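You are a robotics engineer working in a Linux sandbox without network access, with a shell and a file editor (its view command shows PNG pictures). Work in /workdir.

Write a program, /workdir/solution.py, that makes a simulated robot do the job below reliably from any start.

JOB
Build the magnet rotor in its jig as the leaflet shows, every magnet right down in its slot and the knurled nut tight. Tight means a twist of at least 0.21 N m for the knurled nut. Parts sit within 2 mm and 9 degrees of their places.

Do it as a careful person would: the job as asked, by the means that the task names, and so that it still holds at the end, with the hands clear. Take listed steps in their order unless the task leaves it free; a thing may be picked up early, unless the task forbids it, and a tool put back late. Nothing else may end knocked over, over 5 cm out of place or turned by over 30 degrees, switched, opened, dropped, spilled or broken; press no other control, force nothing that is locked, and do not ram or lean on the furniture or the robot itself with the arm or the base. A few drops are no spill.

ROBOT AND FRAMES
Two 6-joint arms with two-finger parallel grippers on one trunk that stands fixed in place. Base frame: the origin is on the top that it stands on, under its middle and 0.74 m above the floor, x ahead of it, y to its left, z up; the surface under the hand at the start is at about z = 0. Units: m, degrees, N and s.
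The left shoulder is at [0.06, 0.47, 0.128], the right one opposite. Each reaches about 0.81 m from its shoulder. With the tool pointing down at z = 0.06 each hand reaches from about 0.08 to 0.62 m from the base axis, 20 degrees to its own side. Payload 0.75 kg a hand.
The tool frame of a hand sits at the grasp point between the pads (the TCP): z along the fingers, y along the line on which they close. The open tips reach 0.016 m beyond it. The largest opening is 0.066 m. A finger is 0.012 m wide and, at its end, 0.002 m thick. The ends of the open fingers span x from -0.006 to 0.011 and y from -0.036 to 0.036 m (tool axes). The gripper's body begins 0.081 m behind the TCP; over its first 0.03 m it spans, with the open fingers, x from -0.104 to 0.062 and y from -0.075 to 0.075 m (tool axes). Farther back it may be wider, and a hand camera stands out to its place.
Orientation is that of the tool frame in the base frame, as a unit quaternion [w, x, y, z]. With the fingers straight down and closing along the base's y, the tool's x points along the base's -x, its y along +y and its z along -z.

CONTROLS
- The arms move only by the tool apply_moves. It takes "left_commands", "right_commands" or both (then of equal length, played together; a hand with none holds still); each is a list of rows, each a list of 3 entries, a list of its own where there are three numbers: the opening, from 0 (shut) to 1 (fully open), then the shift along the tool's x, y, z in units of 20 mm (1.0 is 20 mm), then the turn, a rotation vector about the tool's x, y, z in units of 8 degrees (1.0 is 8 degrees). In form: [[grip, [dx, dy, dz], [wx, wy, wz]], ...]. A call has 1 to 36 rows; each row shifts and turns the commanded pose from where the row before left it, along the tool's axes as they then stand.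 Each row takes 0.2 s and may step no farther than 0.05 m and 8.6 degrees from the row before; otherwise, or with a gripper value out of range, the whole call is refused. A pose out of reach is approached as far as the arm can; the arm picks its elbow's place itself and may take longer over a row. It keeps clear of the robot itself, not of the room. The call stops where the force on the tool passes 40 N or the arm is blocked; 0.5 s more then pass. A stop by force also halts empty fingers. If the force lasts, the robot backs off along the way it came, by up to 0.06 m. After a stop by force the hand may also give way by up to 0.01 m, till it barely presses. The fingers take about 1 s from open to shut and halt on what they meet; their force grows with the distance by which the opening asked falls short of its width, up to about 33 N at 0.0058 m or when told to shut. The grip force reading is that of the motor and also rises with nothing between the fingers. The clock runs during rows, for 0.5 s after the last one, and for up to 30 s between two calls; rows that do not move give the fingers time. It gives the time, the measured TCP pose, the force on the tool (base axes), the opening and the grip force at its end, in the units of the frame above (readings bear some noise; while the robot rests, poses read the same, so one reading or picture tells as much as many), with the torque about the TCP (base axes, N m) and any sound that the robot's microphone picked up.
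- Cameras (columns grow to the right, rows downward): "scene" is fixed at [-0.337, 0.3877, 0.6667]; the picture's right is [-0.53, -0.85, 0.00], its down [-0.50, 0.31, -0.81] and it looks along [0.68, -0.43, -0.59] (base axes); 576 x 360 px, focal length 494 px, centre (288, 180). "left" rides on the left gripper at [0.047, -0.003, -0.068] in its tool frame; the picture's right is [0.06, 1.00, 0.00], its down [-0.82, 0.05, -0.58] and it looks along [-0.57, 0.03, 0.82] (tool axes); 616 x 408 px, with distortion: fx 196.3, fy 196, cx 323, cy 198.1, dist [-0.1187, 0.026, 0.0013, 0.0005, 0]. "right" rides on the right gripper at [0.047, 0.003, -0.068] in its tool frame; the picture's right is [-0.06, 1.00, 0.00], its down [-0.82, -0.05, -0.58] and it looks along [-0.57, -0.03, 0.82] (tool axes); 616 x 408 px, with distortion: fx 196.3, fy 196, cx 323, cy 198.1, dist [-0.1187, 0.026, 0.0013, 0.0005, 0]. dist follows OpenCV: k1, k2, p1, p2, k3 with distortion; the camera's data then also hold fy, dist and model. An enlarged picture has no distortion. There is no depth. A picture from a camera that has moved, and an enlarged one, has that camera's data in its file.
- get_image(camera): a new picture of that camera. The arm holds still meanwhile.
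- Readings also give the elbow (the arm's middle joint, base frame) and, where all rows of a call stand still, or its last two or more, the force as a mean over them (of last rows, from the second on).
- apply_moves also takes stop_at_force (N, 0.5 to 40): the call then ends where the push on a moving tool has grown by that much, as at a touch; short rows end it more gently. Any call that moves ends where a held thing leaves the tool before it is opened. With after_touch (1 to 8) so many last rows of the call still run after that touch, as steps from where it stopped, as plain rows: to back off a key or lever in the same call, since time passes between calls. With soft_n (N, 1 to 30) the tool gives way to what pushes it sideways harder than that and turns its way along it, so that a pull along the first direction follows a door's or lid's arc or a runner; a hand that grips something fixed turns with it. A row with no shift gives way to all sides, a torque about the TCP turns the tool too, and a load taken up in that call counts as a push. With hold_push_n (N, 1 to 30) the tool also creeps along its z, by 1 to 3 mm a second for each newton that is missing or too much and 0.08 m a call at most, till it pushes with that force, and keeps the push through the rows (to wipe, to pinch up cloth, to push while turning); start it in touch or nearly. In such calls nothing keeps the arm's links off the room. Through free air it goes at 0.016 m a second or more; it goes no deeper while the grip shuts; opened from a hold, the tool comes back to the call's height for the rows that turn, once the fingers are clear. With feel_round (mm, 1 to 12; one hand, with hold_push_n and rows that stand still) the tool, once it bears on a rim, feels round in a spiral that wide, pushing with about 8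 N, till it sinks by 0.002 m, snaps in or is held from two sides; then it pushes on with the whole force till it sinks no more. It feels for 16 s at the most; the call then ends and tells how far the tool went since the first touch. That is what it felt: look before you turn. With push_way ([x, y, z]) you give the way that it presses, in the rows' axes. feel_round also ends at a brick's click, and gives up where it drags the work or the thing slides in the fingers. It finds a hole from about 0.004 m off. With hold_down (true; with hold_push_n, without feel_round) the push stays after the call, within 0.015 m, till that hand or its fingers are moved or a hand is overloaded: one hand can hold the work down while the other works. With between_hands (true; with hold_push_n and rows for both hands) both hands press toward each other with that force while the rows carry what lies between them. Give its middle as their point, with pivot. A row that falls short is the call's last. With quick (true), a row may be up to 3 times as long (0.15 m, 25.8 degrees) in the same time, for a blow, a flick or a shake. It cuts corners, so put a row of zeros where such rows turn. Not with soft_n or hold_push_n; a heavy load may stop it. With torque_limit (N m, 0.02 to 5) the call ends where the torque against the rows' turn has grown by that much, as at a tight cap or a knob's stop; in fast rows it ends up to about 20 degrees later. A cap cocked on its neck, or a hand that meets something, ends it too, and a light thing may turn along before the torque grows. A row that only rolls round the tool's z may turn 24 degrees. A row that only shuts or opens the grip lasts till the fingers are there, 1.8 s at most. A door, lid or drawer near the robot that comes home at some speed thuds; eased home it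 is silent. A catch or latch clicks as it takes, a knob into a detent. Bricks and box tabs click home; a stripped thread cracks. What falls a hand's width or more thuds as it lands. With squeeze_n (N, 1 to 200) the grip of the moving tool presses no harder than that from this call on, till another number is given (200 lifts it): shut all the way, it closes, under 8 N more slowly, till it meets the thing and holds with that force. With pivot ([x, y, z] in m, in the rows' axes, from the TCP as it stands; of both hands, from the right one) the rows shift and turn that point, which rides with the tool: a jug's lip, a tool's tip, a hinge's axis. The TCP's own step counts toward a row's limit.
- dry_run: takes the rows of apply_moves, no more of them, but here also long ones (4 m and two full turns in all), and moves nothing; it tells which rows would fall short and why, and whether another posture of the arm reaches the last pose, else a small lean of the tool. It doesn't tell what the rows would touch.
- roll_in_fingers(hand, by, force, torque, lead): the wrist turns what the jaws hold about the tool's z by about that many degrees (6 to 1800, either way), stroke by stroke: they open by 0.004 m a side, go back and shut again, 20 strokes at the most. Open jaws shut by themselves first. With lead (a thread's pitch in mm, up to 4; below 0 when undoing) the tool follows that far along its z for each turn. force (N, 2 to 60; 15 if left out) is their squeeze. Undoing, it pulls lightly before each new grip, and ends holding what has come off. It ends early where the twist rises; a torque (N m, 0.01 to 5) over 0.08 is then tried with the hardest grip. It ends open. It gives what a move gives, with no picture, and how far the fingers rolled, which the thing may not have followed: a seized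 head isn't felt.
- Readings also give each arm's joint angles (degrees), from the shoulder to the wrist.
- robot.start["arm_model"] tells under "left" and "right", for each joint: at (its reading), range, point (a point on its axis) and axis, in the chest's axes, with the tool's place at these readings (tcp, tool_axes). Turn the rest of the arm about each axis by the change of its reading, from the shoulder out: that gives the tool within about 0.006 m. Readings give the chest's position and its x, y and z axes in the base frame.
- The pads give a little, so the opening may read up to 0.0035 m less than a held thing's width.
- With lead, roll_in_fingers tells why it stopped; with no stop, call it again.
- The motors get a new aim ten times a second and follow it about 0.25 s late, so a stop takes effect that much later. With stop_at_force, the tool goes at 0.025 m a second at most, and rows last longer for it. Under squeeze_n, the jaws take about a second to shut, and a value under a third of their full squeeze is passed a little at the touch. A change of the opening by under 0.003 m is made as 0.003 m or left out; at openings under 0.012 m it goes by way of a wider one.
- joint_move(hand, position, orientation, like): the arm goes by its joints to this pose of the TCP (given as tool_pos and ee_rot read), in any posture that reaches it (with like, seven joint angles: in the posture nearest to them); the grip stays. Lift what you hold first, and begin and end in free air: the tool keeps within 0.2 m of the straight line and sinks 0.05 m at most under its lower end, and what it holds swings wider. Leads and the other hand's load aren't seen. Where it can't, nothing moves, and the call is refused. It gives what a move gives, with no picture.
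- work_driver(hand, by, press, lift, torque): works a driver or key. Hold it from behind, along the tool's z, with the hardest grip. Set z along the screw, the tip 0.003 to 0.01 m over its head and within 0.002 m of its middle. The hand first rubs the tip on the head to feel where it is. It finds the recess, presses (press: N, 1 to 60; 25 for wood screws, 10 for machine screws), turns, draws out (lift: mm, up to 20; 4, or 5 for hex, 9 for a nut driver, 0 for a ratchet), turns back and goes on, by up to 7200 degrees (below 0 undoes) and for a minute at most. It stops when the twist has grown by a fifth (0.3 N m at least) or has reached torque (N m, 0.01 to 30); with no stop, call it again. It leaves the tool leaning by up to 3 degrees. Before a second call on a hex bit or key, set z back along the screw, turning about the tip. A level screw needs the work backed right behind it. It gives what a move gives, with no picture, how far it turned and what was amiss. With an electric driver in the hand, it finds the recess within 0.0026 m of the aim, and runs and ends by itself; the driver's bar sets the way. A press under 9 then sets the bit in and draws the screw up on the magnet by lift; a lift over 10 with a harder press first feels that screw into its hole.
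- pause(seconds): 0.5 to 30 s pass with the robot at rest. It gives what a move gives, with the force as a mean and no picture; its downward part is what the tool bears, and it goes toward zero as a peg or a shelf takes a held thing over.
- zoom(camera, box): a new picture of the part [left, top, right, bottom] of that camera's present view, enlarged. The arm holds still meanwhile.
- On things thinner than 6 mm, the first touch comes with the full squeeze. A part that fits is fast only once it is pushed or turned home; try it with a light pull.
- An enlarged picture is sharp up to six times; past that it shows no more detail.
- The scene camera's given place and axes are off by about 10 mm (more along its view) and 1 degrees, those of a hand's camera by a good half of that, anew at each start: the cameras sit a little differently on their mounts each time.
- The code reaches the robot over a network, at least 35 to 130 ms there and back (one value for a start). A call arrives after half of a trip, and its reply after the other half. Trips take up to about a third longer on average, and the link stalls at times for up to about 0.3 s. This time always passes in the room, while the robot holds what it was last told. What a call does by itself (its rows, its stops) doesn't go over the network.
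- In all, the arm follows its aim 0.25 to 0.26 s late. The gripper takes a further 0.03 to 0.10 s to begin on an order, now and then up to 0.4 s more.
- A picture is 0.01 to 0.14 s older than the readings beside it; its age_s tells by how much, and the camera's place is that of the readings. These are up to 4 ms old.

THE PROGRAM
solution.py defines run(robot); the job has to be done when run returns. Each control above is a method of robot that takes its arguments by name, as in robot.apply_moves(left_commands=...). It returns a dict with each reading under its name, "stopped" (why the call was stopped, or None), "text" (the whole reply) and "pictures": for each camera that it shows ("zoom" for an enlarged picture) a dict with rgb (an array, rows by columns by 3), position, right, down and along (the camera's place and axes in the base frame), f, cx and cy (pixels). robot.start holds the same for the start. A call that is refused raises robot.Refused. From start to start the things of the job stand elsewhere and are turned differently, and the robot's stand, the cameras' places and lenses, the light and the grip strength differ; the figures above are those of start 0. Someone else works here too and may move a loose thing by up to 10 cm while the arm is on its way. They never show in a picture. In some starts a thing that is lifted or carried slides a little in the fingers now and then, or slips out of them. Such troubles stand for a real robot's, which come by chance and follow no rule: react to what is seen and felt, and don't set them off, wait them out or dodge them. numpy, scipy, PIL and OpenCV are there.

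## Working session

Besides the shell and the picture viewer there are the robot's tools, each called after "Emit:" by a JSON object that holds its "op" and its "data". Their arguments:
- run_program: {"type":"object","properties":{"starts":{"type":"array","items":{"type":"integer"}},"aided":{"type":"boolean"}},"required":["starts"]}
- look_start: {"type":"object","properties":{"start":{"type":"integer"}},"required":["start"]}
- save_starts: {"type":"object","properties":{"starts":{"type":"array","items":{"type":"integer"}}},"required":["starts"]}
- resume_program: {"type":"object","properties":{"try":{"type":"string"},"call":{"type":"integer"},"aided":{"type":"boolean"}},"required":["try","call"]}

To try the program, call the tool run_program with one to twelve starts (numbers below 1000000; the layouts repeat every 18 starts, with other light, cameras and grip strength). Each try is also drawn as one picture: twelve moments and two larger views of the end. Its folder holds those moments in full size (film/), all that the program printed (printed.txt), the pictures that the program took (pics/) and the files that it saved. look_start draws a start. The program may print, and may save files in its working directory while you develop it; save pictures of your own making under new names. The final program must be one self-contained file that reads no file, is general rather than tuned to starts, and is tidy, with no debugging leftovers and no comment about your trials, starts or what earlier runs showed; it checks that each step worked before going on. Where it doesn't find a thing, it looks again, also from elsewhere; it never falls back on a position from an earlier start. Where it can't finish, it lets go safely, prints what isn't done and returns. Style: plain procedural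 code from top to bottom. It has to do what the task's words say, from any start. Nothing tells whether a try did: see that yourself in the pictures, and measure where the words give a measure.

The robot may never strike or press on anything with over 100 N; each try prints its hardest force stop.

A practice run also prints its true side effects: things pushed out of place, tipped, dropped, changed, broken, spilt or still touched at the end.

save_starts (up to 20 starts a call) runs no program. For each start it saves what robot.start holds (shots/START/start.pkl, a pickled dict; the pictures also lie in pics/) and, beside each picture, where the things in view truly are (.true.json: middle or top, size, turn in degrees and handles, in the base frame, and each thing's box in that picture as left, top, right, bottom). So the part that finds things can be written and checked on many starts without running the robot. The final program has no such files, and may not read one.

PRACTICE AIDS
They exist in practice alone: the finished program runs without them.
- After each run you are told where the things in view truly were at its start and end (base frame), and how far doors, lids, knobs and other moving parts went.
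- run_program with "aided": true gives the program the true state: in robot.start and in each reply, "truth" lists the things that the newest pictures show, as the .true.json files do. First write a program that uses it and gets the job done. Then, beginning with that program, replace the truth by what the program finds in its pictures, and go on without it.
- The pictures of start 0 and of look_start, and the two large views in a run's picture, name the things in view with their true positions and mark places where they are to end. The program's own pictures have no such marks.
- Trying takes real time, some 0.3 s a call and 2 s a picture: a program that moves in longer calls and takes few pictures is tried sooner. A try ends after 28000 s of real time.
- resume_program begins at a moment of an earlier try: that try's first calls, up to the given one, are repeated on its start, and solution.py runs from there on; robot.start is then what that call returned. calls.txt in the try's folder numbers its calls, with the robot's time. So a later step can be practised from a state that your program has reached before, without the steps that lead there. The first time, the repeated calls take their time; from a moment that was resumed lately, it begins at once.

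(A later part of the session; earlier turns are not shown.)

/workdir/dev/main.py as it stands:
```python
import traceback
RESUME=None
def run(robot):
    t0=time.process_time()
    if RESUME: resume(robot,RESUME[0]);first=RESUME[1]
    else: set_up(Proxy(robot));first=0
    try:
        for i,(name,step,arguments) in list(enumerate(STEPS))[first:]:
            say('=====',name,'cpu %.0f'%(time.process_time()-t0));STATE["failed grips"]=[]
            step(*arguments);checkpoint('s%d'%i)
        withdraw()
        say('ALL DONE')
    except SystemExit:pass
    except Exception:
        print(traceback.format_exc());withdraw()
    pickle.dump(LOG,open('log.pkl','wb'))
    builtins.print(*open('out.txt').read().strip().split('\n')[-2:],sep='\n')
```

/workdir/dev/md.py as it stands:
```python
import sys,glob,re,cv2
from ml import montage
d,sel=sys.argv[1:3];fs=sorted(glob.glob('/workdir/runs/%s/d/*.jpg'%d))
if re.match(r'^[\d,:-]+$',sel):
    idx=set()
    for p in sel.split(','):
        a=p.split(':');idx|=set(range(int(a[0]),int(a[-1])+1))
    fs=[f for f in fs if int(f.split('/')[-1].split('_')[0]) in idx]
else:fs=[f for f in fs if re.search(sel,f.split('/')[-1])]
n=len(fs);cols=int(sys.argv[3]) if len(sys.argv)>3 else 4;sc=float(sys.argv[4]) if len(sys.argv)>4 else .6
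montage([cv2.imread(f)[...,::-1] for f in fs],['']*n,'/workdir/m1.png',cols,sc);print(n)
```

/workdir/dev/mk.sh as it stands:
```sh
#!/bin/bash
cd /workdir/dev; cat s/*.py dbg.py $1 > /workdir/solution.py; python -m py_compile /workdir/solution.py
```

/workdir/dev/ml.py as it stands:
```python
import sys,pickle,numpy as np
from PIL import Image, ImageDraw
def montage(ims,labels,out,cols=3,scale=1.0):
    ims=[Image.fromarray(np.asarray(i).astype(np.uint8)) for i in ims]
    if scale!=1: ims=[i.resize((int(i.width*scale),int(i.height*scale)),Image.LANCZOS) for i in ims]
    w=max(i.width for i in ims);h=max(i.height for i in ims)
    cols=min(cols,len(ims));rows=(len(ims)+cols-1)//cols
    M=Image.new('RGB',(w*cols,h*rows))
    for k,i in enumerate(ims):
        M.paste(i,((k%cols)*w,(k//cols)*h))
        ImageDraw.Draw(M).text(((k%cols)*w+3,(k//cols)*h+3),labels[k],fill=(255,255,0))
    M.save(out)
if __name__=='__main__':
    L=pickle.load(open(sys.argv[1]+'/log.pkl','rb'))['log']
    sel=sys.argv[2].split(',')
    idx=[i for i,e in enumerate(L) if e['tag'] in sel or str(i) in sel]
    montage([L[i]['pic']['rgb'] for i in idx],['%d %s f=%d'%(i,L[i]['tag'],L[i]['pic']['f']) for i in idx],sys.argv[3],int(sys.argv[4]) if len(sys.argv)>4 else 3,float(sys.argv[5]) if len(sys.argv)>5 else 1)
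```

```bash
cd /workdir/dev; grep "REL\|plan" ../runs/054_start243/out.txt | sed 's/  */ /g'; ls ../runs/054_start243/d | head -40 | tr '\n' ' '; python md.py 054_start243 'c1(3[0-9]|4[0-9])_' 4 0.55
```

```text
[106 203s] plan shaft left True cost 5.2 w 10.7 [-59.37 -13.87 -143.27 116.03 -37.64 35.88] [-35.01 -35.27 -84.53 277.12 47.20 43.88]
[126 241s] REL hover tilt [ 0.01 -0.97] yaw 0.7 foot [ -0.10 -1.29 47.75] believed [ 0.11 -1.68 47.57] f [-0.3, -0.1, 1.4]
[135 249s] REL +3 tilt [ -0.02 -0.24] yaw -0.2 foot [ 0.40 0.01 31.09] believed [ 0.52 0.20 31.00] f [0.9, -0.7, 2.7]
[139 251s] REL -1 tilt [ 0.06 -0.47] yaw -0.0 foot [ -0.26 -0.11 27.79] believed [ -0.19 -0.04 27.61] f [1.5, -0.8, 2.8]
[143 254s] REL -4 tilt [ -0.05 -0.28] yaw 0.1 foot [ -0.32 0.09 25.71] believed [ -0.45 0.05 25.64] f [-0.9, 1.0, 1.7]
[147 257s] REL hover tilt [ -0.07 -0.34] yaw 0.2 foot [ 0.40 0.12 54.29] believed [ 0.22 -0.28 54.14] f [-0.3, -0.4, -6.4]
[162 272s] REL +3 tilt [ 0.17 -0.01] yaw 0.1 foot [ 0.09 -0.14 30.38] believed [ 0.27 0.26 30.55] f [0.8, 0.7, 1.4]
[166 275s] REL -1 tilt [ 0.10 -0.10] yaw 0.1 foot [ -0.34 0.06 26.28] believed [ -0.20 0.53 26.50] f [0.5, -2.1, 2.6]
[170 277s] REL -4 tilt [ 0.07 -0.13] yaw 0.1 foot [ -0.26 0.12 23.11] believed [ -0.09 0.55 23.25] f [1.8, 0.0, 3.2]
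[174 280s] REL hover tilt [ 0.12 -0.31] yaw 0.2 foot [ 1.03 -0.51 52.82] believed [ 0.82 -0.43 52.76] f [-0.5, 0.7, -5.8]
[189 296s] REL +3 tilt [ 0.11 0.23] yaw 0.1 foot [ -0.48 -2.86 30.17] believed [ -0.21 -2.75 30.24] f [0.8, -1.2, 2.5]
[193 298s] REL -1 tilt [ 0.09 0.11] yaw -0.0 foot [ 0.77 -1.55 28.61] believed [ 1.21 -1.40 28.78] f [-5.9, 5.7, 3.9]
[197 300s] REL -4 tilt [ -0.46 -0.31] yaw 0.2 foot [ 2.30 -0.18 28.63] believed [ 2.86 -0.12 28.56] f [1.3, -1.1, 8.3]
[201 304s] REL hover tilt [ 0.03 -0.10] yaw 0.4 foot [ 0.27 0.09 53.80] believed [ 0.74 0.16 53.96] f [-0.2, -0.6, -6.2]
[210 312s] REL +3 tilt [ 0.21 0.03] yaw -0.4 foot [ -0.02 -0.39 31.11] believed [ -0.05 -0.15 31.23] f [1.2, 0.5, 2.8]
[214 314s] REL -1 tilt [ 0.19 -0.16] yaw -0.4 foot [ 0.12 0.12 27.84] believed [ 0.11 0.05 27.95] f [0.6, 0.9, 4.7]
[218 317s] REL -4 tilt [ 0.69 0.01] yaw -0.5 foot [ 0.11 0.18 27.79] believed [ 0.73 0.47 27.67] f [0.9, 4.0, 8.6]
[222 320s] REL hover tilt [ 1.32 -0.04] yaw -0.0 foot [ 0.39 -0.90 54.17] believed [ 0.92 -0.90 54.00] f [-0.4, -0.2, -7.0]
[234 332s] REL +3 tilt [ 0.26 -0.19] yaw -0.2 foot [ -0.25 0.03 30.35] believed [ -0.14 0.24 30.51] f [-0.9, -0.1, 1.6]
[238 334s] REL -1 tilt [ 0.19 -0.11] yaw -0.2 foot [ 0.31 0.16 27.86] believed [ 0.49 0.13 28.10] f [0.2, 4.3, 5.4]
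[242 336s] REL -4 tilt [ 2.68 0.35] yaw -0.4 foot [ 0.21 0.48 28.15] believed [ 2.86 0.99 27.78] f [-2.0, 4.4, 9.3]
001_c106_shaft.jpg 002_c106_shaft.jpg 003_c111_shaft.jpg 004_c113_shaft.jpg 005_c126_jig.jpg 006_c126_jig.jpg 007_c126_shaft_held.jpg 008_c126_shaft_held.jpg 009_c135_jig.jpg 010_c135_jig.jpg 011_c135_shaft_held.jpg 012_c135_shaft_held.jpg 013_c139_jig.jpg 014_c139_jig.jpg 015_c139_shaft_held.jpg 016_c139_shaft_held.jpg 017_c143_jig.jpg 018_c143_jig.jpg 019_c143_shaft_held.jpg 020_c143_shaft_held.jpg 021_c147_jig.jpg 022_c147_jig.jpg 023_c147_shaft_held.jpg 024_c147_shaft_held.jpg 025_c162_jig.jpg 026_c162_jig.jpg 027_c162_shaft_held.jpg 028_c162_shaft_held.jpg 029_c166_jig.jpg 030_c166_jig.jpg 031_c166_shaft_held.jpg 032_c166_shaft_held.jpg 033_c170_jig.jpg 034_c170_jig.jpg 035_c170_shaft_held.jpg 036_c170_shaft_held.jpg 037_c174_jig.jpg 038_c174_jig.jpg 039_c174_shaft_held.jpg 040_c174_shaft_held.jpg 16
```

View /workdir/m1.png

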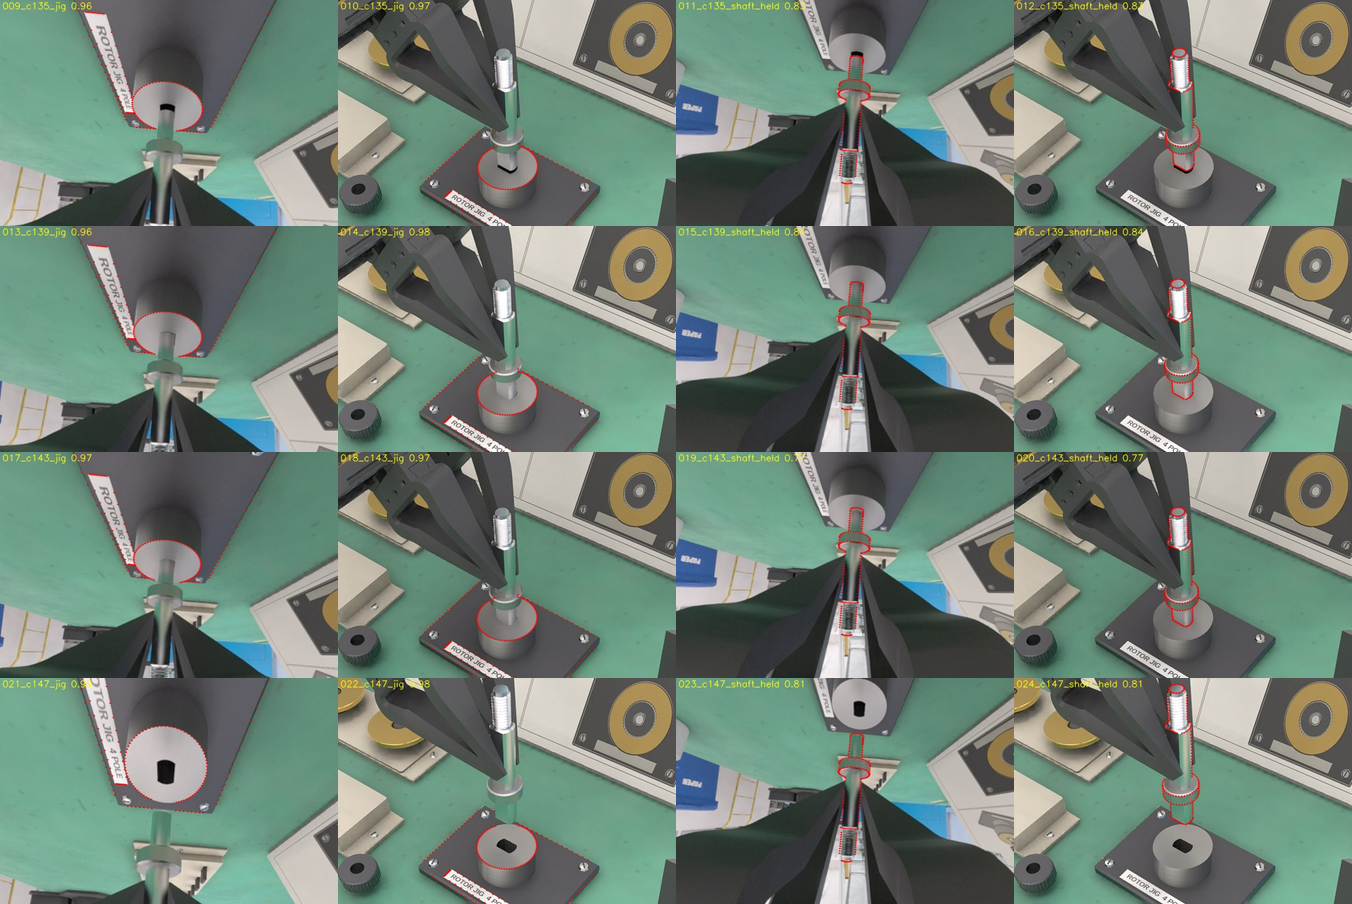

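```bash
cd /workdir/dev; ls; wc -l s/*.py; cat rs.sh; cat ed.py
```

```text
an2.py
an6.py
an6b.py
an7.py
an8.py
base0.py
dbg.py
ds.py
e.py
ed.py
exp1.py
exp10.py
exp11.py
exp12.py
exp13.py
exp14.py
exp15.py
exp16.py
exp17.py
exp18.py
exp2.py
exp3.py
exp4.py
exp5.py
exp6.py
exp7.py
exp8.py
exp9.py
expb.py
expc.py
kin0.py
lib.py
main.py
md.py
meas1.py
meas2.py
meas3.py
meas4.py
meas5.py
mk.sh
ml.py
o1.txt
o2.txt
od.py
p1.py
p2.py
p3.py
p4.py
p5.py
p6.py
p7.py
p8.py
pl.py
rep.py
rp.py
rs.sh
s
s_v1
s_v2
st.py
st2.py
t1.py
t10.py
t11.py
t12.py
t13.py
t14.py
t15.py
t16.py
t17.py
t18.py
t19.py
t2.py
t20.py
t21.py
t22.py
t23.py
t24.py
t25.py
t26.py
t27.py
t28.py
t29.py
t3.py
t30.py
t31.py
t32.py
t33.py
t34.py
t35.py
t36.py
t37.py
t38.py
t39.py
t4.py
t40.py
t41.py
t42.py
t43.py
t44.py
t45.py
t46.py
t5.py
t6.py
t7.py
t8.py
t9.py
vis0.py
x.py
x2.py
x3.py
x4.py
x5.py
x6.py
   98 s/a_geom.py
  141 s/b_arm.py
   94 s/c_move.py
  168 s/d_shapes.py
  239 s/e_vision.py
  154 s/f_calib.py
  258 s/g_find.py
  213 s/h_handle.py
  349 s/i_steps.py
 1714 total
#!/bin/bash
# rs.sh RUN CK FIRST  -> build resuming from checkpoint ; rs.sh alone -> full
cd /workdir/dev; cp main.py e.py
[ -n "$1" ] && echo "RESUME=('/workdir/runs/$1/ck_$2.pkl',$3)" >> e.py
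[ -n "$4" ] && cat $4 >> e.py
./mk.sh e.py; [ -n "$1" ] && grep -h "CHECKPOINT $2 " /workdir/runs/$1/{printed,out}.txt -s; python -m pyflakes /workdir/solution.py 2>/dev/null | head
def sub(p,*pairs):
    p='/workdir/dev/s/'+p;s=open(p).read()
    for a,b in zip(pairs[::2],pairs[1::2]):
        assert a in s,(p,a)
        s=s.replace(a,b)
    open(p,'w').write(s)
```

```bash
cd /workdir/dev; cat s/a_geom.py s/b_arm.py s/c_move.py
```

```text
"""Build the magnet rotor in its jig.

Lengths are in mm and angles in degrees, except for joint angles (radians).
Poses are 4 x 4 matrices. The hand cameras measure every part by fitting its
edges; the arms' readings are corrected by a calibration made on the jig.
"""
import cv2
import numpy as np
from numpy.linalg import inv, norm
from scipy.optimize import least_squares
from scipy.spatial import ConvexHull
from scipy.spatial.transform import Rotation

STATE = {}
ARMS = {}


class Mishap(Exception):
    """Something went amiss that a new attempt may mend."""


class Unfinished(Exception):
    """The job can't go on."""


# ---------------------------------------------------------------- geometry

def pose(turn=None, place=(0, 0, 0)):
    T = np.eye(4)
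    if turn is not None:
        T[:3, :3] = turn
    T[:3, 3] = place
    return T


def rot(vector):
    return cv2.Rodrigues(np.array(vector, float))[0]


def rotvec(R):
    return Rotation.from_matrix(R[:3, :3]).as_rotvec()


def rx(angle):
    return pose(rot([np.radians(angle), 0, 0]))


def ry(angle):
    return pose(rot([0, np.radians(angle), 0]))


def rz(angle):
    return pose(rot([0, 0, np.radians(angle)]))


def at(x=0, y=0, z=0):
    return pose(None, (x, y, z))


def twist(x):
    return pose(rot(x[:3]), x[3:6])


def apply(T, points):
    return np.asarray(points, float) @ T[:3, :3].T + T[:3, 3]


def unit(v):
    return np.asarray(v, float) / (norm(v) + 1e-12)


def angle_between(a, b):
    return float(np.degrees(np.arccos(np.clip(unit(a) @ unit(b), -1, 1))))


def turn_size(A, B):
    return np.degrees(norm(rotvec(inv(A) @ B)))


def nearest_turn(R):
    u, _, v = np.linalg.svd(np.array(R, float))
    return u @ v


def turn_onto(a, b):
    """The smallest turn that takes direction a to direction b."""
    return pose(rot(unit(np.cross(a, b)) * np.radians(angle_between(a, b))))


def between(A, B, share):
    R = A[:3, :3] @ rot(rotvec(inv(A) @ B) * share)
    return pose(R, A[:3, 3] + share * (B[:3, 3] - A[:3, 3]))


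def heading(T):
    return np.degrees(np.arctan2(T[1, 0], T[0, 0]))


# ---------------------------------------------------------------- the arms

JOINTS = [0, 1, 3, 4, 5, 6]
DOWN = ry(180)
TIP = np.array([3.5, 0, 15.5])
FRICTION = np.radians([0.1, 1.0, 0.3, 0.04, 0.15, 0.24]) * [[1], [-1]]


def quaternion_pose(place, quaternion):
    w, x, y, z = quaternion
    return pose(Rotation.from_quat([x, y, z, w]).as_matrix(), 1000 * np.array(place))


def picture_pose(picture):
    axes = np.array([picture["right"], picture["down"], picture["along"]]).T
    return pose(nearest_turn(axes), 1000 * np.array(picture["position"]))


def forward(arm, q):
    """The tool pose that the motors read at joint angles q, and its Jacobian."""
    T, axes, points = arm["chest"], [], []
    for point, axis, change in zip(arm["points"], arm["axes"], q - arm["zero"]):
        axes.append(T[:3, :3] @ axis)
        points.append(apply(T, point))
        R = rot(axis * change)
        T = T @ pose(R, point - R @ point)
    T = T @ arm["tool"]
    return T, np.vstack([np.transpose(axes), np.cross(axes, T[:3, 3] - np.array(points)).T])


def pose_error(goal, T):
    return np.r_[rotvec(goal[:3, :3] @ T[:3, :3].T), goal[:3, 3] - T[:3, 3]]


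def inverse(arm, goal, q):
    """Joint angles near q for a read pose, or None where it is out of reach."""
    weight = np.array([200, 200, 200, 1, 1, 1.0])
    for _ in range(25):
        T, J = forward(arm, q)
        error, J = pose_error(goal, T) * weight, J * weight[:, None]
        if norm(error) < 0.005:
            return q
        step = np.linalg.solve(J.T @ J + np.eye(6), J.T @ error)
        q = q + step / max(1, abs(step).max() / 0.5)
    return None


def note(reply):
    """Take over the readings of a reply."""
    STATE["reply"] = reply
    for hand, arm in ARMS.items():
        arm["read"] = quaternion_pose(reply[hand + "_tool_pos"], reply[hand + "_ee_rot"])
        q = np.radians(reply[hand + "_joint angles"])[JOINTS]
        T, J = forward(arm, q)
        weight = np.array([1000, 1000, 1000, 20, 20, 20.0])
        J = J * weight[:, None]
        error = pose_error(arm["read"], T) * weight
        arm["q"] = q + np.linalg.solve(J.T @ J + 1000 ** 2 * np.eye(6), J.T @ error)
        arm["width"] = 1000 * reply[hand + "_gripper_width"]
    return reply


def set_up(robot):
    start = robot.start
    STATE.update({"robot": robot, "built": [], "waiting": [], "surveys": 0, "bare": np.zeros(len(FLOOR), bool)})
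    for hand in ("left", "right"):
        model, picture = start["arm_model"][hand], start["pictures"][hand]
        read = quaternion_pose(start[hand + "_tool_pos"], start[hand + "_ee_rot"])
        ARMS[hand] = dict(
            hand=hand,
            chest=pose(nearest_turn(np.transpose(start["chest axes"])),
                       1000 * np.array(start["chest position"])),
            points=1000 * np.array(model["point"])[JOINTS],
            axes=[unit(model["axis"][j]) for j in JOINTS],
            zero=np.radians(model["at"])[JOINTS],
            limits=np.radians(model["range"])[JOINTS],
            tool=pose(nearest_turn(np.transpose(model["tool_axes"])), 1000 * np.array(model["tcp"])),
            lens={key: picture[key] for key in ("f", "fy", "cx", "cy", "dist")},
            size=picture["rgb"].shape[1::-1],
            base=np.eye(4), offsets=np.zeros(6), lead=FRICTION.copy(),
            command=read, grip=1.0, load=0.0, halted=False, held=0)
    note(start)
    for hand, arm in ARMS.items():
        arm["read_mount"] = inv(forward(arm, arm["q"])[0]) @ picture_pose(start["pictures"][hand])
        arm["mount"] = at(*-TIP) @ arm["read_mount"]


def rows_through(arm, commands):
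    """Rows that lead through read poses, rounded as the robot rounds them."""
    rows, T = [], arm["command"]
    for goal in commands:
        first, step = T, inv(T) @ goal
        count = int(max(1, np.ceil(norm(step[:3, 3]) / 40), np.ceil(turn_size(T, goal) / 8.2)))
        for i in range(count):
            step = inv(T) @ between(first, goal, (i + 1) / count)
            shift = np.round(step[:3, 3], 1)
            turn = np.round(np.degrees(rotvec(step)) / 0.04) * 0.04
            T = T @ pose(rot(np.radians(turn)), shift)
            rows.append(([float(arm["grip"]), (shift / 20).tolist(), (turn / 8).tolist()], T))
    return rows


def halt(*arms):
    """After a stop the robot's own aim is where the arms stand."""
    for arm in arms:
        arm["command"], arm["halted"] = forward(arm, arm["q"] + sag(arm, arm["q"]))[0], True
    return False


def send(arm, commands, **options):
    """Play read poses; False if the robot stopped on the way."""
    rows = rows_through(arm, commands)
    for i in range(0, len(rows), 36):
        part = rows[i:i + 36]
        reply = note(STATE["robot"].apply_moves(
            **{arm["hand"] + "_commands": [row for row, _ in part]}, **options))
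        arm["command"] = part[-1][1]
        if reply["stopped"]:
            halt(*ARMS.values())
        if arm["width"] < 0.6 * arm["held"] - 1:
            arm["held"] = arm["load"] = 0
            STATE["last seen"] = at(*tip_pose(arm)[:2, 3])
            raise Mishap("the part left the fingers")
        if reply["stopped"]:
            return False
    return True


def joint_move(arm, T):
    """Go to a read pose by the joints, which also sets the robot's own aim afresh; False if that is refused."""
    robot, (x, y, z, w) = STATE["robot"], Rotation.from_matrix(T[:3, :3]).as_quat()
    try:
        note(robot.joint_move(hand=arm["hand"], position=(T[:3, 3] / 1000).tolist(), orientation=[w, x, y, z],
                              like=list(STATE["reply"][arm["hand"] + "_joint angles"])))
    except robot.Refused as refusal:
        print("REFUSED", refusal)
        return False
    arm["command"], arm["halted"] = T, False
    return True




def tip_pose(arm, q=None):
    """Where the fingertips truly are, by the calibration; z runs along the fingers."""
    return arm["base"] @ forward(arm, (arm["q"] if q is None else q) + arm["offsets"])[0] @ at(*TIP)


def joints_for(arm, T, near=None):
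    """Joint readings that put the fingertips at the true pose T, or None."""
    goal = inv(arm["base"]) @ T @ at(*-TIP)
    shoulder, wrist = apply(arm["chest"], arm["points"][1]), apply(goal, [0, 0, -200])
    if norm(wrist - shoulder) > 604:
        return None
    if near is None:
        q = np.radians([0, 10, 80, 0, 85, 0])
        q[0] = arm["axes"][0][2] * np.arctan2(*(wrist - shoulder)[1::-1])
        rolled = [q + [0, 0, 0, 0, 0, roll] for roll in np.arange(-3, 3.1, 1.0)]
        q = inverse(arm, goal, min(rolled, key=lambda q: turn_size(forward(arm, q)[0], goal)))
    else:
        q = inverse(arm, goal, near + arm["offsets"])
    if q is None:
        return None
    q = q - arm["offsets"]
    if near is None:
        q[5] = (q[5] + np.pi) % (2 * np.pi) - np.pi
    low = np.maximum(arm["limits"][:, 0] + 0.06, np.radians([-170, -70, 26, -100, 12, -180]))
    high = np.minimum(arm["limits"][:, 1] - 0.06, np.radians([170, 90, 155, 100, 130, 180]))
    return q if (low < q).all() and (q < high).all() else None


def sag(arm, q):
    """By how much the joints' aims must lead to bear the arm's weight."""
    lever = forward(arm, q)[1][5]
    return np.radians([0, 0.0026, 0.001, 0, 0, 0]) * lever * (1 + 0.9 * arm["load"])


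def play(arm, path, still=1, learn=0.0, **options):
    """Follow joint readings, leading each joint against its weight and friction."""
    start, (up, down), commands = arm["q"], arm["lead"], []
    for q in path:
        way = np.clip((q - start) / 0.002, -1, 1)
        commands.append(forward(arm, q + sag(arm, q) + (up + down) / 2 + way * (up - down) / 2)[0])
    done = send(arm, commands + commands[-1:] * still, **options)
    if done and (norm(tip_pose(arm, q)[:3, 3] - tip_pose(arm)[:3, 3]) > 25 or abs(q - arm["q"]).max() > 0.15):
        return halt(arm)
    if learn and abs(q - arm["q"]).max() > 0.045:
        return False
    for joint in np.flatnonzero(done & (abs(q - start) > 0.004)):
        arm["lead"][int(way[joint] < 0), joint] += learn * np.clip(q[joint] - arm["q"][joint], -0.008, 0.008)
    arm["lead"] = np.clip(arm["lead"], FRICTION - 0.014, FRICTION + 0.014)
    return done


def straight_path(arm, T, step):
    first, q, path = tip_pose(arm), arm["q"], []
    count = int(max(norm(T[:3, 3] - first[:3, 3]) / step, turn_size(first, T) / 7)) + 1
    for i in range(count):
        q = joints_for(arm, between(first, T, (i + 1) / count), q)
        if q is None:
            return None
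        path.append(q)
    return path


def move(arm, T, step=20, still=1, **options):
    """Go straight to the true pose T; False if that is out of reach or blocked."""
    path = straight_path(arm, T, step)
    return path is not None and play(arm, path, still, **options)


def swing(arm, T, still=1):
    """Take the fingertips straight to T through free air, turning the hand as the joints allow."""
    last, first, here = joints_for(arm, T), arm["q"], tip_pose(arm)
    if last is None:
        return False
    count, path = int(max(norm(T[:3, 3] - here[:3, 3]) / 25, abs(last - first).max() / 0.11)) + 2, []
    for share in np.arange(1, count + 1) / count:
        share = (share + (1 - np.cos(np.pi * share)) / 2) / 2
        q = first + (last - first) * share
        on_line = joints_for(arm, pose(tip_pose(arm, q)[:3, :3], between(here, T, share)[:3, 3]), q)
        path.append(q if on_line is None else on_line)
    return play(arm, path, still)


def approach(arm, T, distances, way=(0, 0, 1)):
    """Come up to T in stages through free air, learning at each by how much the joints fall short."""
    return all(move(arm, at(*np.multiply(way, distance)) @ T, step=4 + distance / 3, still=2, learn=0.5)
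               for distance in distances)


def set_grip(arm, width, **options):
    arm["grip"] = float(np.clip(width / 66, 0, 1))
    return send(arm, [arm["command"]], **options)
```

```bash
cd /workdir/dev; cat s/d_shapes.py s/e_vision.py
```

```text
# ---------------------------------------------------------------- shapes
# An edge is a row of a point and a direction; a solid is rows of bounding planes.

def ring(radius, z, count=40):
    a = (np.arange(count) + 0.5) * 2 * np.pi / count
    c, s = np.cos(a), np.sin(a)
    return np.c_[radius * c, radius * s, 0 * a + z, -s, c, 0 * a]


def line(p, q, count=10):
    p, q = np.array(p, float), np.array(q, float)
    shares = np.linspace(0.1, 0.9, count)[:, None]
    return np.c_[p + shares * (q - p), np.tile(unit(q - p), (count, 1))]


def placed(T, edges):
    return np.c_[apply(T, edges[:, :3]), edges[:, 3:] @ T[:3, :3].T]


def rectangle(x, y, length, width, z, count=6):
    corners = [(x + a * length / 2, y + b * width / 2, z) for a, b in ((1, -1), (1, 1), (-1, 1), (-1, -1))]
    return np.vstack([line(corners[i - 1], corners[i], count) for i in range(4)])


def double_d(radius, flats, z, count=36):
    arcs, x = ring(radius, z, count), np.sqrt(radius ** 2 - flats ** 2 / 4)
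    lines = [line((x, y, z), (-x, y, z), 2 * count // 9) for y in (flats / 2, -flats / 2)]
    return np.vstack([arcs[abs(arcs[:, 1]) < 0.45 * flats]] + lines)


def flanks(radius, low, high, eye, count=10, flats=1e3):
    """The two lines that bound an upright cylinder as seen from the eye."""
    towards = np.arctan2(eye[1], eye[0])
    spread = np.arccos(min(1, radius / norm(eye[:2])))
    lines = []
    for a in (towards - spread, towards + spread):
        y = np.clip(radius * np.sin(a), -flats / 2, flats / 2)
        x = np.sign(np.cos(a)) * np.sqrt(radius ** 2 - y ** 2)
        lines.append(line((x, y, low), (x, y, high), count))
    return np.vstack(lines)


def outline(corners, eye, step=1.0):
    """The edges that bound a convex body as seen from the eye."""
    rays = (corners - eye) @ turn_onto([0, 0, 1], corners.mean(0) - eye)[:3, :3]
    hull = corners[cv2.convexHull(np.float32(1000 * rays[:, :2] / rays[:, 2:]), returnPoints=False)[:, 0]]
    return np.vstack([line(p, q, int(norm(p - q) / step))
                      for p, q in zip(hull, np.roll(hull, 1, 0)) if norm(p - q) > 2 * step])


def drum(radius, low, high, flats=1e3):
    """The corners of an upright cylinder."""
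    return np.vstack([ring(radius, z, 24)[:, :3] for z in (low, high)]).clip([-1e3, -flats / 2, -1e3], [1e3, flats / 2, 1e3])


def solid(corners):
    return np.unique(np.round(ConvexHull(corners).equations * [1, 1, 1, -1], 5), axis=0)


def corners_of(xs, ys, zs):
    return np.array([(x, y, z) for x in xs for y in ys for z in zs], float)


def moved(T, solids):
    return [np.c_[s[:, :3] @ T[:3, :3].T, s[:, 3] + s[:, :3] @ T[:3, :3].T @ T[:3, 3]] for s in solids]


def hidden(points, eye, solids):
    """Which points lie behind or within one of the solids."""
    behind = np.zeros(len(points), bool)
    for planes in solids:
        slope = (eye - points) @ planes[:, :3].T + 1e-9
        meet = (planes[:, 3] - 0.06 - points @ planes[:, :3].T) / slope
        behind |= np.where(slope < 0, meet, 0).max(1).clip(0) < np.where(slope > 0, meet, 1).min(1).clip(max=1)
    return behind


def jig_edges(eye):
    return np.vstack([ring(21, 28, 80), double_d(7.16, 9.2, 28), rectangle(0, 0, 110, 80, 6.3, 20),
                      rectangle(0, -32, 62.1, 9.2, 8.3, 10)])


def shaft_edges(eye):
    return np.vstack([double_d(7.03, 9.1, 0), flanks(7.03, 0, 20, eye, 10, 9.1), ring(11, 20), ring(11, 26.55),
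                      flanks(11, 20, 26.5, eye, 4), flanks(6.9, 28, 64, eye, 16, 10.67),
                      double_d(6.9, 10.67, 64.2), flanks(4.97, 66, 82, eye), ring(3.77, 84, 24)])


def plate_edges(eye):
    rim = np.vstack([ring(29, 0.4, 64), ring(29, 3.6, 64)])
    near = rim[:, :2] @ eye[:2] > 29 ** 2
    return np.vstack([rim[near == ((rim[:, 2] < 2) == (eye[2] > 2))], ring(7.25, 3.3 if eye[2] > 2 else 0.7, 24)])


def core_edges(eye):
    slots = np.vstack([rectangle(14, 0, 5.35, 19.35, 0, 4), rectangle(22.5, 0, 5.35, 13.35, 0, 4)])
    face = np.vstack([placed(rz(a), slots) for a in (0, 90, 180, 270)] + [double_d(7.1, 10.85, 0)])
    return np.vstack([placed(at(z=30 * (eye[2] > 15)), face), ring(29, 0, 64), ring(29, 30, 64),
                      flanks(29, 0, 30, eye)])


def nut_edges(eye):
    return np.vstack([ring(14.8, 6.6, 60), ring(14.8, 15.4, 60), ring(9.9, 0.4), flanks(14.9, 7, 15, eye, 6),
                      flanks(10, 0.5, 6, eye, 4), ring(5.3, 16 * (eye[2] > 8), 30)])


def part(name, body, **facts):
    corners = np.vstack(body)
    return dict(dict(name=name, body=body, solids=[solid(lump) for lump in body], corners=corners,
                     height=round(corners[:, 2].max()), raised=0, most_tilt=90, leeway=3.5, play=[1, 5, 5],
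                     step=30, reach=15, slips=[]), **facts)


def magnet_shape(name, width):
    corners = np.vstack([corners_of((-x, x), (-y, y), (15 - z, 15 + z)) for x, y, z in
                         np.array([width / 2, 2.47, 14.88]) - 0.9 * (1 - np.eye(3))])
    return part(name, [corners], width=width, radius=20, edges=lambda eye: outline(corners, eye, 0.8),
                period=180, two_ended=True, colour="dark", tilts=[0], fallen=[30, 60, 90], sure=0.8, most_tilt=-22.5,
                play=[1, 5, 1], grip_height=24,
                grips=[(yaw, (4.8, width)[yaw % 180 > 0], 0) for yaw in range(0, 360, 90)])


def finger_shape(width):
    """The fingers in the frame of their tips, at this opening."""
    y = width / 2 - 0.05
    upper, lower, outer = np.array([[5.05, y, 0], [-5.05, y, 0], [5.05, y + 1.6, 0]])
    edges = np.vstack([line(upper, lower, 24), line(lower, lower + 22 * np.array([-0.345, 0.1, -1]), 30),
                       line(outer, outer + 12 * np.array([0.21, 0.46, -1]), 30), line(upper, outer, 3)])
    wedge = np.vstack([corners_of((-5.4, 5.4), (y - 0.3, y + 2), [0.3]),
                       corners_of((-27, 18), (y + 5.7, y + 31), [-60])])
    both = np.vstack([edges, edges * [1, -1, 1, 1, -1, 1]])
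    return dict(edges=lambda eye: both, solids=[], wedges=[solid(wedge), solid(wedge * [1, -1, 1])])


def tray_edges(eye):
    edges = np.vstack([placed(T, shape["edges"](apply(inv(T), eye))[::2]) for shape, T in TRAY_SLOTS])
    return edges[edges[:, 2] > 15]


def round_grips(width):
    return [(yaw, width, 0) for yaw in range(0, 360, 15)]


# A part's frame lies in the middle of its lower end as it is built in. tilts and fallen list how it may lie.
# A grip is a turn about its axis, the width there and a cost.
JIG = dict(name="jig", height=28, radius=70, edges=jig_edges, solids=[solid(drum(21, 8, 28))])
SHAFT = part("shaft", [drum(7.03, 0, 20, 9.1), drum(11, 20, 26.55), drum(6.9, 26, 64.2, 10.67), drum(4.7, 64, 83.6)],
             radius=46, edges=shaft_edges, period=180, two_ended=False, tilts=[0], fallen=[96, 80, 64], step=15,
             colour="grey", coloured=[drum(11, 25, 26.55), drum(4.9, 64, 84)], sure=0.58, seated=0.33,
             most_tilt=5, leeway=0.3,
             play=[0.4, 5, 0.15], grip_height=38,
             grips=[(yaw, (10.7, 13.8)[yaw % 180 > 0], 4 * (yaw % 180 > 0)) for yaw in range(0, 360, 30)])
SHOULDER = dict(height=140, edges=lambda eye: double_d(6.9, 10.67, 64.2, 72), solids=SHAFT["solids"][2:],
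                colour="grey", body=[drum(6.9, 64, 65, 10.67), drum(4.9, 64, 84)])
PLATE = part("plate", [drum(29, 0, 4)], radius=31, edges=plate_edges, solids=[], period=0, two_ended=True,
             colour="brass", tilts=[0], raised=16, fallen=[15, 30], sure=0.85, seated=0.88, grip_height=2, grips=round_grips(58))
CORE = part("core", [drum(29, 0, 30)], radius=34, edges=core_edges, period=180, two_ended=True,
            colour="grey", tilts=[0], fallen=[12, 90], sure=0.78, seated=0.55, grip_height=22, grips=round_grips(58))
NUT = part("nut", [drum(14.7, 6.6, 15.5), drum(9.9, 0.4, 7)], radius=18, edges=nut_edges, period=0, two_ended=False,
           colour="dark", tilts=[0, 20, 40, 60, 90, 130, 155, 180], fallen=[], sure=0.7, seated=0.5, grip_height=11,
           grips=round_grips(29.6))
WIDE = magnet_shape("wide magnet", 18.9)
NARROW = magnet_shape("narrow magnet", 12.9)
TRAY_SLOTS = [(shape, at(x, y, 4)) for shape, y in ((WIDE, 30), (NARROW, -30)) for x in (-66, -22, 22, 66)]
TRAY = part("tray", [apply(T, shape["corners"]).clip([-99, -99, 15]) for shape, T in TRAY_SLOTS], radius=90,
            edges=tray_edges, solids=[], period=360, colour="dark", tilts=[0], raised=15, fallen=[], sure=0.97,
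            step=6, reach=48, slips=[at(x) @ rz(yaw) for x in (-44, 0, 44) for yaw in (0, 180)])

# ---------------------------------------------------------------- measuring in pictures

def view_of(picture, camera):
    rgb = picture["rgb"]
    image = cv2.GaussianBlur(16 * np.sqrt(np.float32(rgb) + 4), (0, 0), 0.8)
    return dict(rgb=rgb, image=image, f=picture["f"], middle=np.array([picture["cx"], picture["cy"]]) - 0.5,
                camera=camera, covers=[], fingers=[])


def zoom(arm, box):
    """An enlarged part of a hand camera's picture, with the camera's true pose."""
    picture = STATE["robot"].zoom(camera=arm["hand"], box=[int(n) for n in box])["pictures"]["zoom"]
    view = view_of(picture, tip_pose(arm) @ arm["mount"])
    return with_fingers(dict(view, q=arm["q"]), arm)


def with_fingers(view, arm):
    """A picture in which what lies behind an arm's fingers counts as covered."""
    wedges = moved(tip_pose(arm), finger_shape(arm["width"])["wedges"])
    return dict(view, covers=view["covers"] + wedges, fingers=view["fingers"] + wedges)


def look(arm, point, radius):
    """An enlarged picture of what lies round a point."""
    lens, size = arm["lens"], np.array(arm["size"])
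    ball = np.vstack([placed(turn, ring(radius, 0, 12))[:, :3] for turn in (rx(0), rx(90), ry(90))])
    ball += apply(inv(tip_pose(arm) @ arm["mount"]), point)
    ball[:, 2] = np.maximum(ball[:, 2], 0.55 * norm(ball[:, :2], axis=1) + 1)
    matrix = np.array([[lens["f"], 0, lens["cx"]], [0, lens["fy"], lens["cy"]], [0, 0, 1]])
    pixels = cv2.projectPoints(ball, np.zeros(3), np.zeros(3), matrix, np.array(lens["dist"], float))[0][:, 0]
    low = np.clip(pixels.min(0), 0, size - 40)
    return zoom(arm, np.r_[low, np.clip(pixels.max(0), low + 40, size)])


def look_at(arm, shape, T, margin=6):
    return look(arm, middle_of(shape, T), shape["radius"] + margin)


def middle_of(shape, T):
    return apply(T, [0, 0, shape["height"] / 2])


def project(view, T, edges):
    """The pixels of edge points and the edges' normals in the picture."""
    edges = placed(inv(view["camera"]) @ T, edges)
    rays = edges[:, :2] / np.maximum(edges[:, 2:3], 1)
    along = edges[:, 3:5] - rays * edges[:, 5:]
    along /= norm(along, axis=1)[:, None] + 1e-12
    return rays * view["f"] + view["middle"], np.c_[along[:, 1], -along[:, 0]]


def pixels_of(view, points):
    rays = apply(inv(view["camera"]), points)
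    return rays[:, :2] / np.maximum(rays[:, 2:], 1) * view["f"] + view["middle"]


def in_picture(view, pixels):
    return ((pixels > 3) & (pixels < np.array(view["rgb"].shape[1::-1]) - 4)).all(1)


def in_sight(view, points):
    return in_picture(view, pixels_of(view, points)) & ~hidden(points, view["camera"][:3, 3], view["covers"])


def seen_edges(view, shape, T):
    eye = apply(inv(T), view["camera"][:3, 3])
    edges = shape["edges"](eye)
    return edges[~hidden(edges[:, :3], eye, shape["solids"] + moved(inv(T), view["covers"]))]


def nearest_edges(view, pixels, normals, reach):
    """How far along each normal the picture shows an edge, and whether it shows one."""
    steps = np.arange(-reach - 1, reach + 1.01, 0.5)
    profile = 0
    for aside in (-1.5, 0, 1.5):
        grid = np.float32((pixels + aside * normals[:, ::-1] * [1, -1])[:, None] + steps[:, None] * normals[:, None])
        profile += cv2.remap(view["image"], grid, None, cv2.INTER_LINEAR, borderMode=cv2.BORDER_REPLICATE) / 3
    slope, steps = norm(profile[:, 2:] - profile[:, :-2], axis=2), steps[2:-2]
    before, here, after = slope[:, :-2], slope[:, 1:-1], slope[:, 2:]
    merit = np.where((here >= before) & (here > after), here * np.exp(-(steps / reach) ** 2), 0)
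    best = np.arange(len(pixels)), merit.argmax(1)
    bend = np.minimum(before[best] - 2 * here[best] + after[best], -1e-6)
    offsets = steps[best[1]] + np.clip(0.25 * (before[best] - after[best]) / bend, -0.5, 0.5)
    return offsets, (merit[best] > 0) & (here[best] > 2.5)


def fit(views, shape, T, spread, expected=None, frame=None, reaches=(10, 7, 5, 3, 2, 2)):
    """Move a shape from T onto its edges; gives the pose and the share of edges that match.

    spread tells how far it may lie from the expected pose: three turns, then three shifts,
    in the axes of frame or else in its own.
    """
    expected = T if expected is None else expected
    own = np.eye(4) if frame is None else inv(frame) @ expected
    change = np.kron(np.eye(2), own[:3, :3])
    change[3:, :3] = np.cross(own[:3, 3], own[:3, :3].T).T
    stiffness = change.T @ np.diag(1 / np.r_[np.radians(spread[:3]), spread[3:]] ** 2) @ change
    sizes = np.array([view["f"] / apply(inv(view["camera"]), T[:3, 3])[2] for view in views])
    for reach in reaches:
        rows, misses, count = [np.zeros((0, 6))], [np.zeros(0)], 0
        for view, scale in zip(views, sizes.min() / sizes):
            edges = seen_edges(view, shape, T)
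            pixels, normals = project(view, T, edges)
            inside = in_picture(view, pixels)
            if inside.any():
                offsets, found = nearest_edges(view, pixels[inside], normals[inside], reach)
                points, normals = edges[inside][found, :3], normals[inside][found]
                local = inv(view["camera"]) @ T
                rays = apply(local, points)
                pull = np.c_[normals, -(normals * rays[:, :2]).sum(1) / rays[:, 2]] * view["f"] / rays[:, 2:]
                pull = pull @ local[:3, :3]
                rows.append(scale * np.c_[np.cross(points, pull), pull])
                misses.append(scale * offsets[found])
                count += inside.sum()
        J, misses, x = np.vstack(rows), np.concatenate(misses), np.zeros(6)
        away = inv(expected) @ T
        away = np.r_[rotvec(away), away[:3, 3]]
        for _ in range(6):
            weights = 1 / (1 + ((misses - J @ x) / max(0.6, reach / 4)) ** 2)
            x = np.linalg.solve(J.T @ (J * weights[:, None]) + stiffness, J.T @ (weights * misses) - stiffness @ away)
        T = T @ twist(x)
    return T, (abs(misses - J @ x) < 1).sum() / max(count, 30)


def edge_maps(view, shrink):
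    """For eight directions, how clearly each pixel of the shrunken picture lies on such an edge."""
    if shrink not in view:
        small = cv2.resize(view["image"], None, fx=1 / shrink, fy=1 / shrink, interpolation=cv2.INTER_AREA)
        small = cv2.GaussianBlur(small, (0, 0), 0.8)
        gx, gy = cv2.Sobel(small, -1, 1, 0), cv2.Sobel(small, -1, 0, 1)
        slopes = np.array([norm(gx * np.float32(np.cos(a)) + gy * np.float32(np.sin(a)), axis=2)
                           for a in np.arange(8) * np.pi / 8])
        view[shrink] = (slopes - np.roll(slopes, 4, 0)) / (slopes.max(0) + 25)
    return view[shrink]


def colour_map(view, colour, shrink):
    """How well each pixel of the shrunken picture has a colour, from -0.5 to 0.5; 0 where it is covered."""
    if (colour, shrink) not in view:
        small = cv2.resize(np.float32(view["rgb"]), None, fx=1 / shrink, fy=1 / shrink, interpolation=cv2.INTER_AREA)
        red, green, blue = np.log(small + 8).transpose(2, 0, 1)
        greenness, warmth = green - (red + blue) / 2, red - blue
        if (greenness > 0.3).mean() > 0.03:
            warmth -= np.median(warmth[greenness > 0.3]) + 0.3
        table = np.minimum((greenness - 0.19) / 0.16, (0.15 - warmth) / 0.2)
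        grey = np.minimum(-table, (0.14 - warmth) / 0.12)
        maps = dict(table=table, grey=grey, brass=(warmth - 0.55) / 0.3,
                    dark=np.maximum(np.minimum(-table, (4.6 - green - np.maximum(warmth - 0.1, 0) * 4) / 0.4),
                                    (3.65 - green) / 0.3))
        pixels = (np.dstack(np.indices(green.shape)[::-1]).reshape(-1, 2) + 0.5) * shrink - 0.5
        rays = np.c_[(pixels - view["middle"]) / view["f"], np.ones(len(pixels))]
        covered = hidden(apply(view["camera"], 400 * rays), view["camera"][:3, 3], view["fingers"])
        view[colour, shrink] = np.float32(maps[colour].clip(-0.5, 0.5) * ~covered.reshape(green.shape))
    return view[colour, shrink]


def edge_match(view, shape, T, reach, shrink):
    """The score of a shape's edges for each shift of up to reach pixels of the shrunken picture."""
    pixels, normals = project(view, T, seen_edges(view, shape, T))
    count = len(seen_edges(dict(view, covers=[]), shape, T))
    maps, total = edge_maps(view, shrink), np.zeros((2 * reach + 1, 2 * reach + 1), np.float32)
    directions = np.int32(np.round(np.arctan2(normals[:, 1], normals[:, 0]) * 8 / np.pi)) % 8
    corners = np.int32(np.round(np.clip((pixels + 0.5) / shrink - 0.5, -1e4, 1e4))) - reach
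    for (x, y), direction in zip(corners.tolist(), directions.tolist()):
        piece = maps[direction, max(y, 0):max(y + 2 * reach + 1, 0), max(x, 0):max(x + 2 * reach + 1, 0)]
        total[max(-y, 0):max(-y, 0) + piece.shape[0], max(-x, 0):max(-x, 0) + piece.shape[1]] += piece
    return total / max(len(pixels), 0.6 * count, 20)


def colour_match(view, shape, T, reach, shrink):
    """Likewise, by how much more of a part's colour lies within its outline than in a band round it."""
    def outlines(lumps):
        return [((pixels_of(view, apply(T, lump)) + 0.5) / shrink - 0.5).clip(-300, 600) for lump in lumps]

    def filled(lumps):
        mask = np.zeros(size[::-1], np.uint8)
        for pixels in outlines(lumps):
            cv2.fillConvexPoly(mask, cv2.convexHull(np.int32(16 * (pixels - low))), 1, shift=4)
        return mask
    band = int(np.clip(3 * view["f"] / norm((T - view["camera"])[:3, 3]) / shrink, 2, 8))
    pixels = np.vstack(outlines(shape["body"]))
    low = np.int32(pixels.min(0)) - band - 1
    size = np.int32(pixels.max(0)) + band + 2 - low
    whole = filled(shape["body"])
    inside = filled(shape["coloured"]) if "coloured" in shape and T[2, 2] > 0.7 else whole
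    around = cv2.dilate(whole, cv2.getStructuringElement(cv2.MORPH_ELLIPSE, (2 * band + 1,) * 2)) - whole
    rim = inside - cv2.erode(inside, np.ones((2 * band + 1,) * 2))
    weights = (inside / (inside.sum() + 1) + rim / (rim.sum() + 1)) / 2 - around / (around.sum() + 1)
    piece = cv2.warpAffine(colour_map(view, shape["colour"], shrink), np.c_[np.eye(2), reach - low],
                           (size + 2 * reach).tolist(), flags=cv2.INTER_NEAREST)
    return cv2.matchTemplate(piece, np.float32(weights), cv2.TM_CCORR)


def match(view, shape, T, reach, shrink):
    """A shape's score by its edges and, where it has one, by its colour."""
    score = edge_match(view, shape, T, reach, shrink)
    return score + 0.6 * colour_match(view, shape, T, reach, shrink) if "colour" in shape else score


def snap(view, shape, poses, reach, level=False, shrink=3):
    """The best of some poses, shifted by up to reach across the line of sight (or level), and its score."""
    best, camera = (poses[0], -1), view["camera"]
    for T in poses:
        middle = apply(T, [0, 0, shape.get("height", 0) / 2])
        ray = apply(inv(camera), middle)
        if ray[2] < 20:
            continue
        pixels = int(reach * view["f"] / ray[2] / shrink) + 1
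        scores = match(view, shape, T, pixels, shrink)
        row, column = np.unravel_index(scores.argmax(), scores.shape)
        if scores[row, column] > best[1]:
            way = camera[:3, :3] @ (ray + np.array([column - pixels, row - pixels, 0]) * shrink * ray[2] / view["f"])
            if level and way[2] < -1:
                way = way * (middle[2] - camera[2, 3]) / way[2]
            best = at(*(camera[:3, 3] + way - middle)) @ T, scores[row, column]
    return best


def search(views, shape, poses, shifts, shrink=3, slack=0):
    """The pose and shift that match several pictures best, and the score; the pictures may disagree by slack pixels."""
    best = poses[0], -1
    for T in poses:
        middle, total = middle_of(shape, T)[None], 0
        for view in views:
            steps = np.int32(np.round((pixels_of(view, middle + shifts) - pixels_of(view, middle)) / shrink))
            reach = min(int(abs(steps).max()), 150)
            scores = match(view, shape, T, reach, shrink)
            scores = 0.3 * scores + 0.7 * cv2.dilate(scores, np.ones((2 * slack + 1,) * 2))
            total += scores[tuple(np.clip(steps + reach, 0, 2 * reach).T[::-1])] / len(views)
        if total.max() > best[1]:
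            best = at(*shifts[total.argmax()]) @ T, total.max()
    return best


def at_depths(view, T, shares):
    """A pose at several distances along its line of sight."""
    return [at(*(T[:3, 3] - view["camera"][:3, 3]) * share) @ T for share in shares]
```

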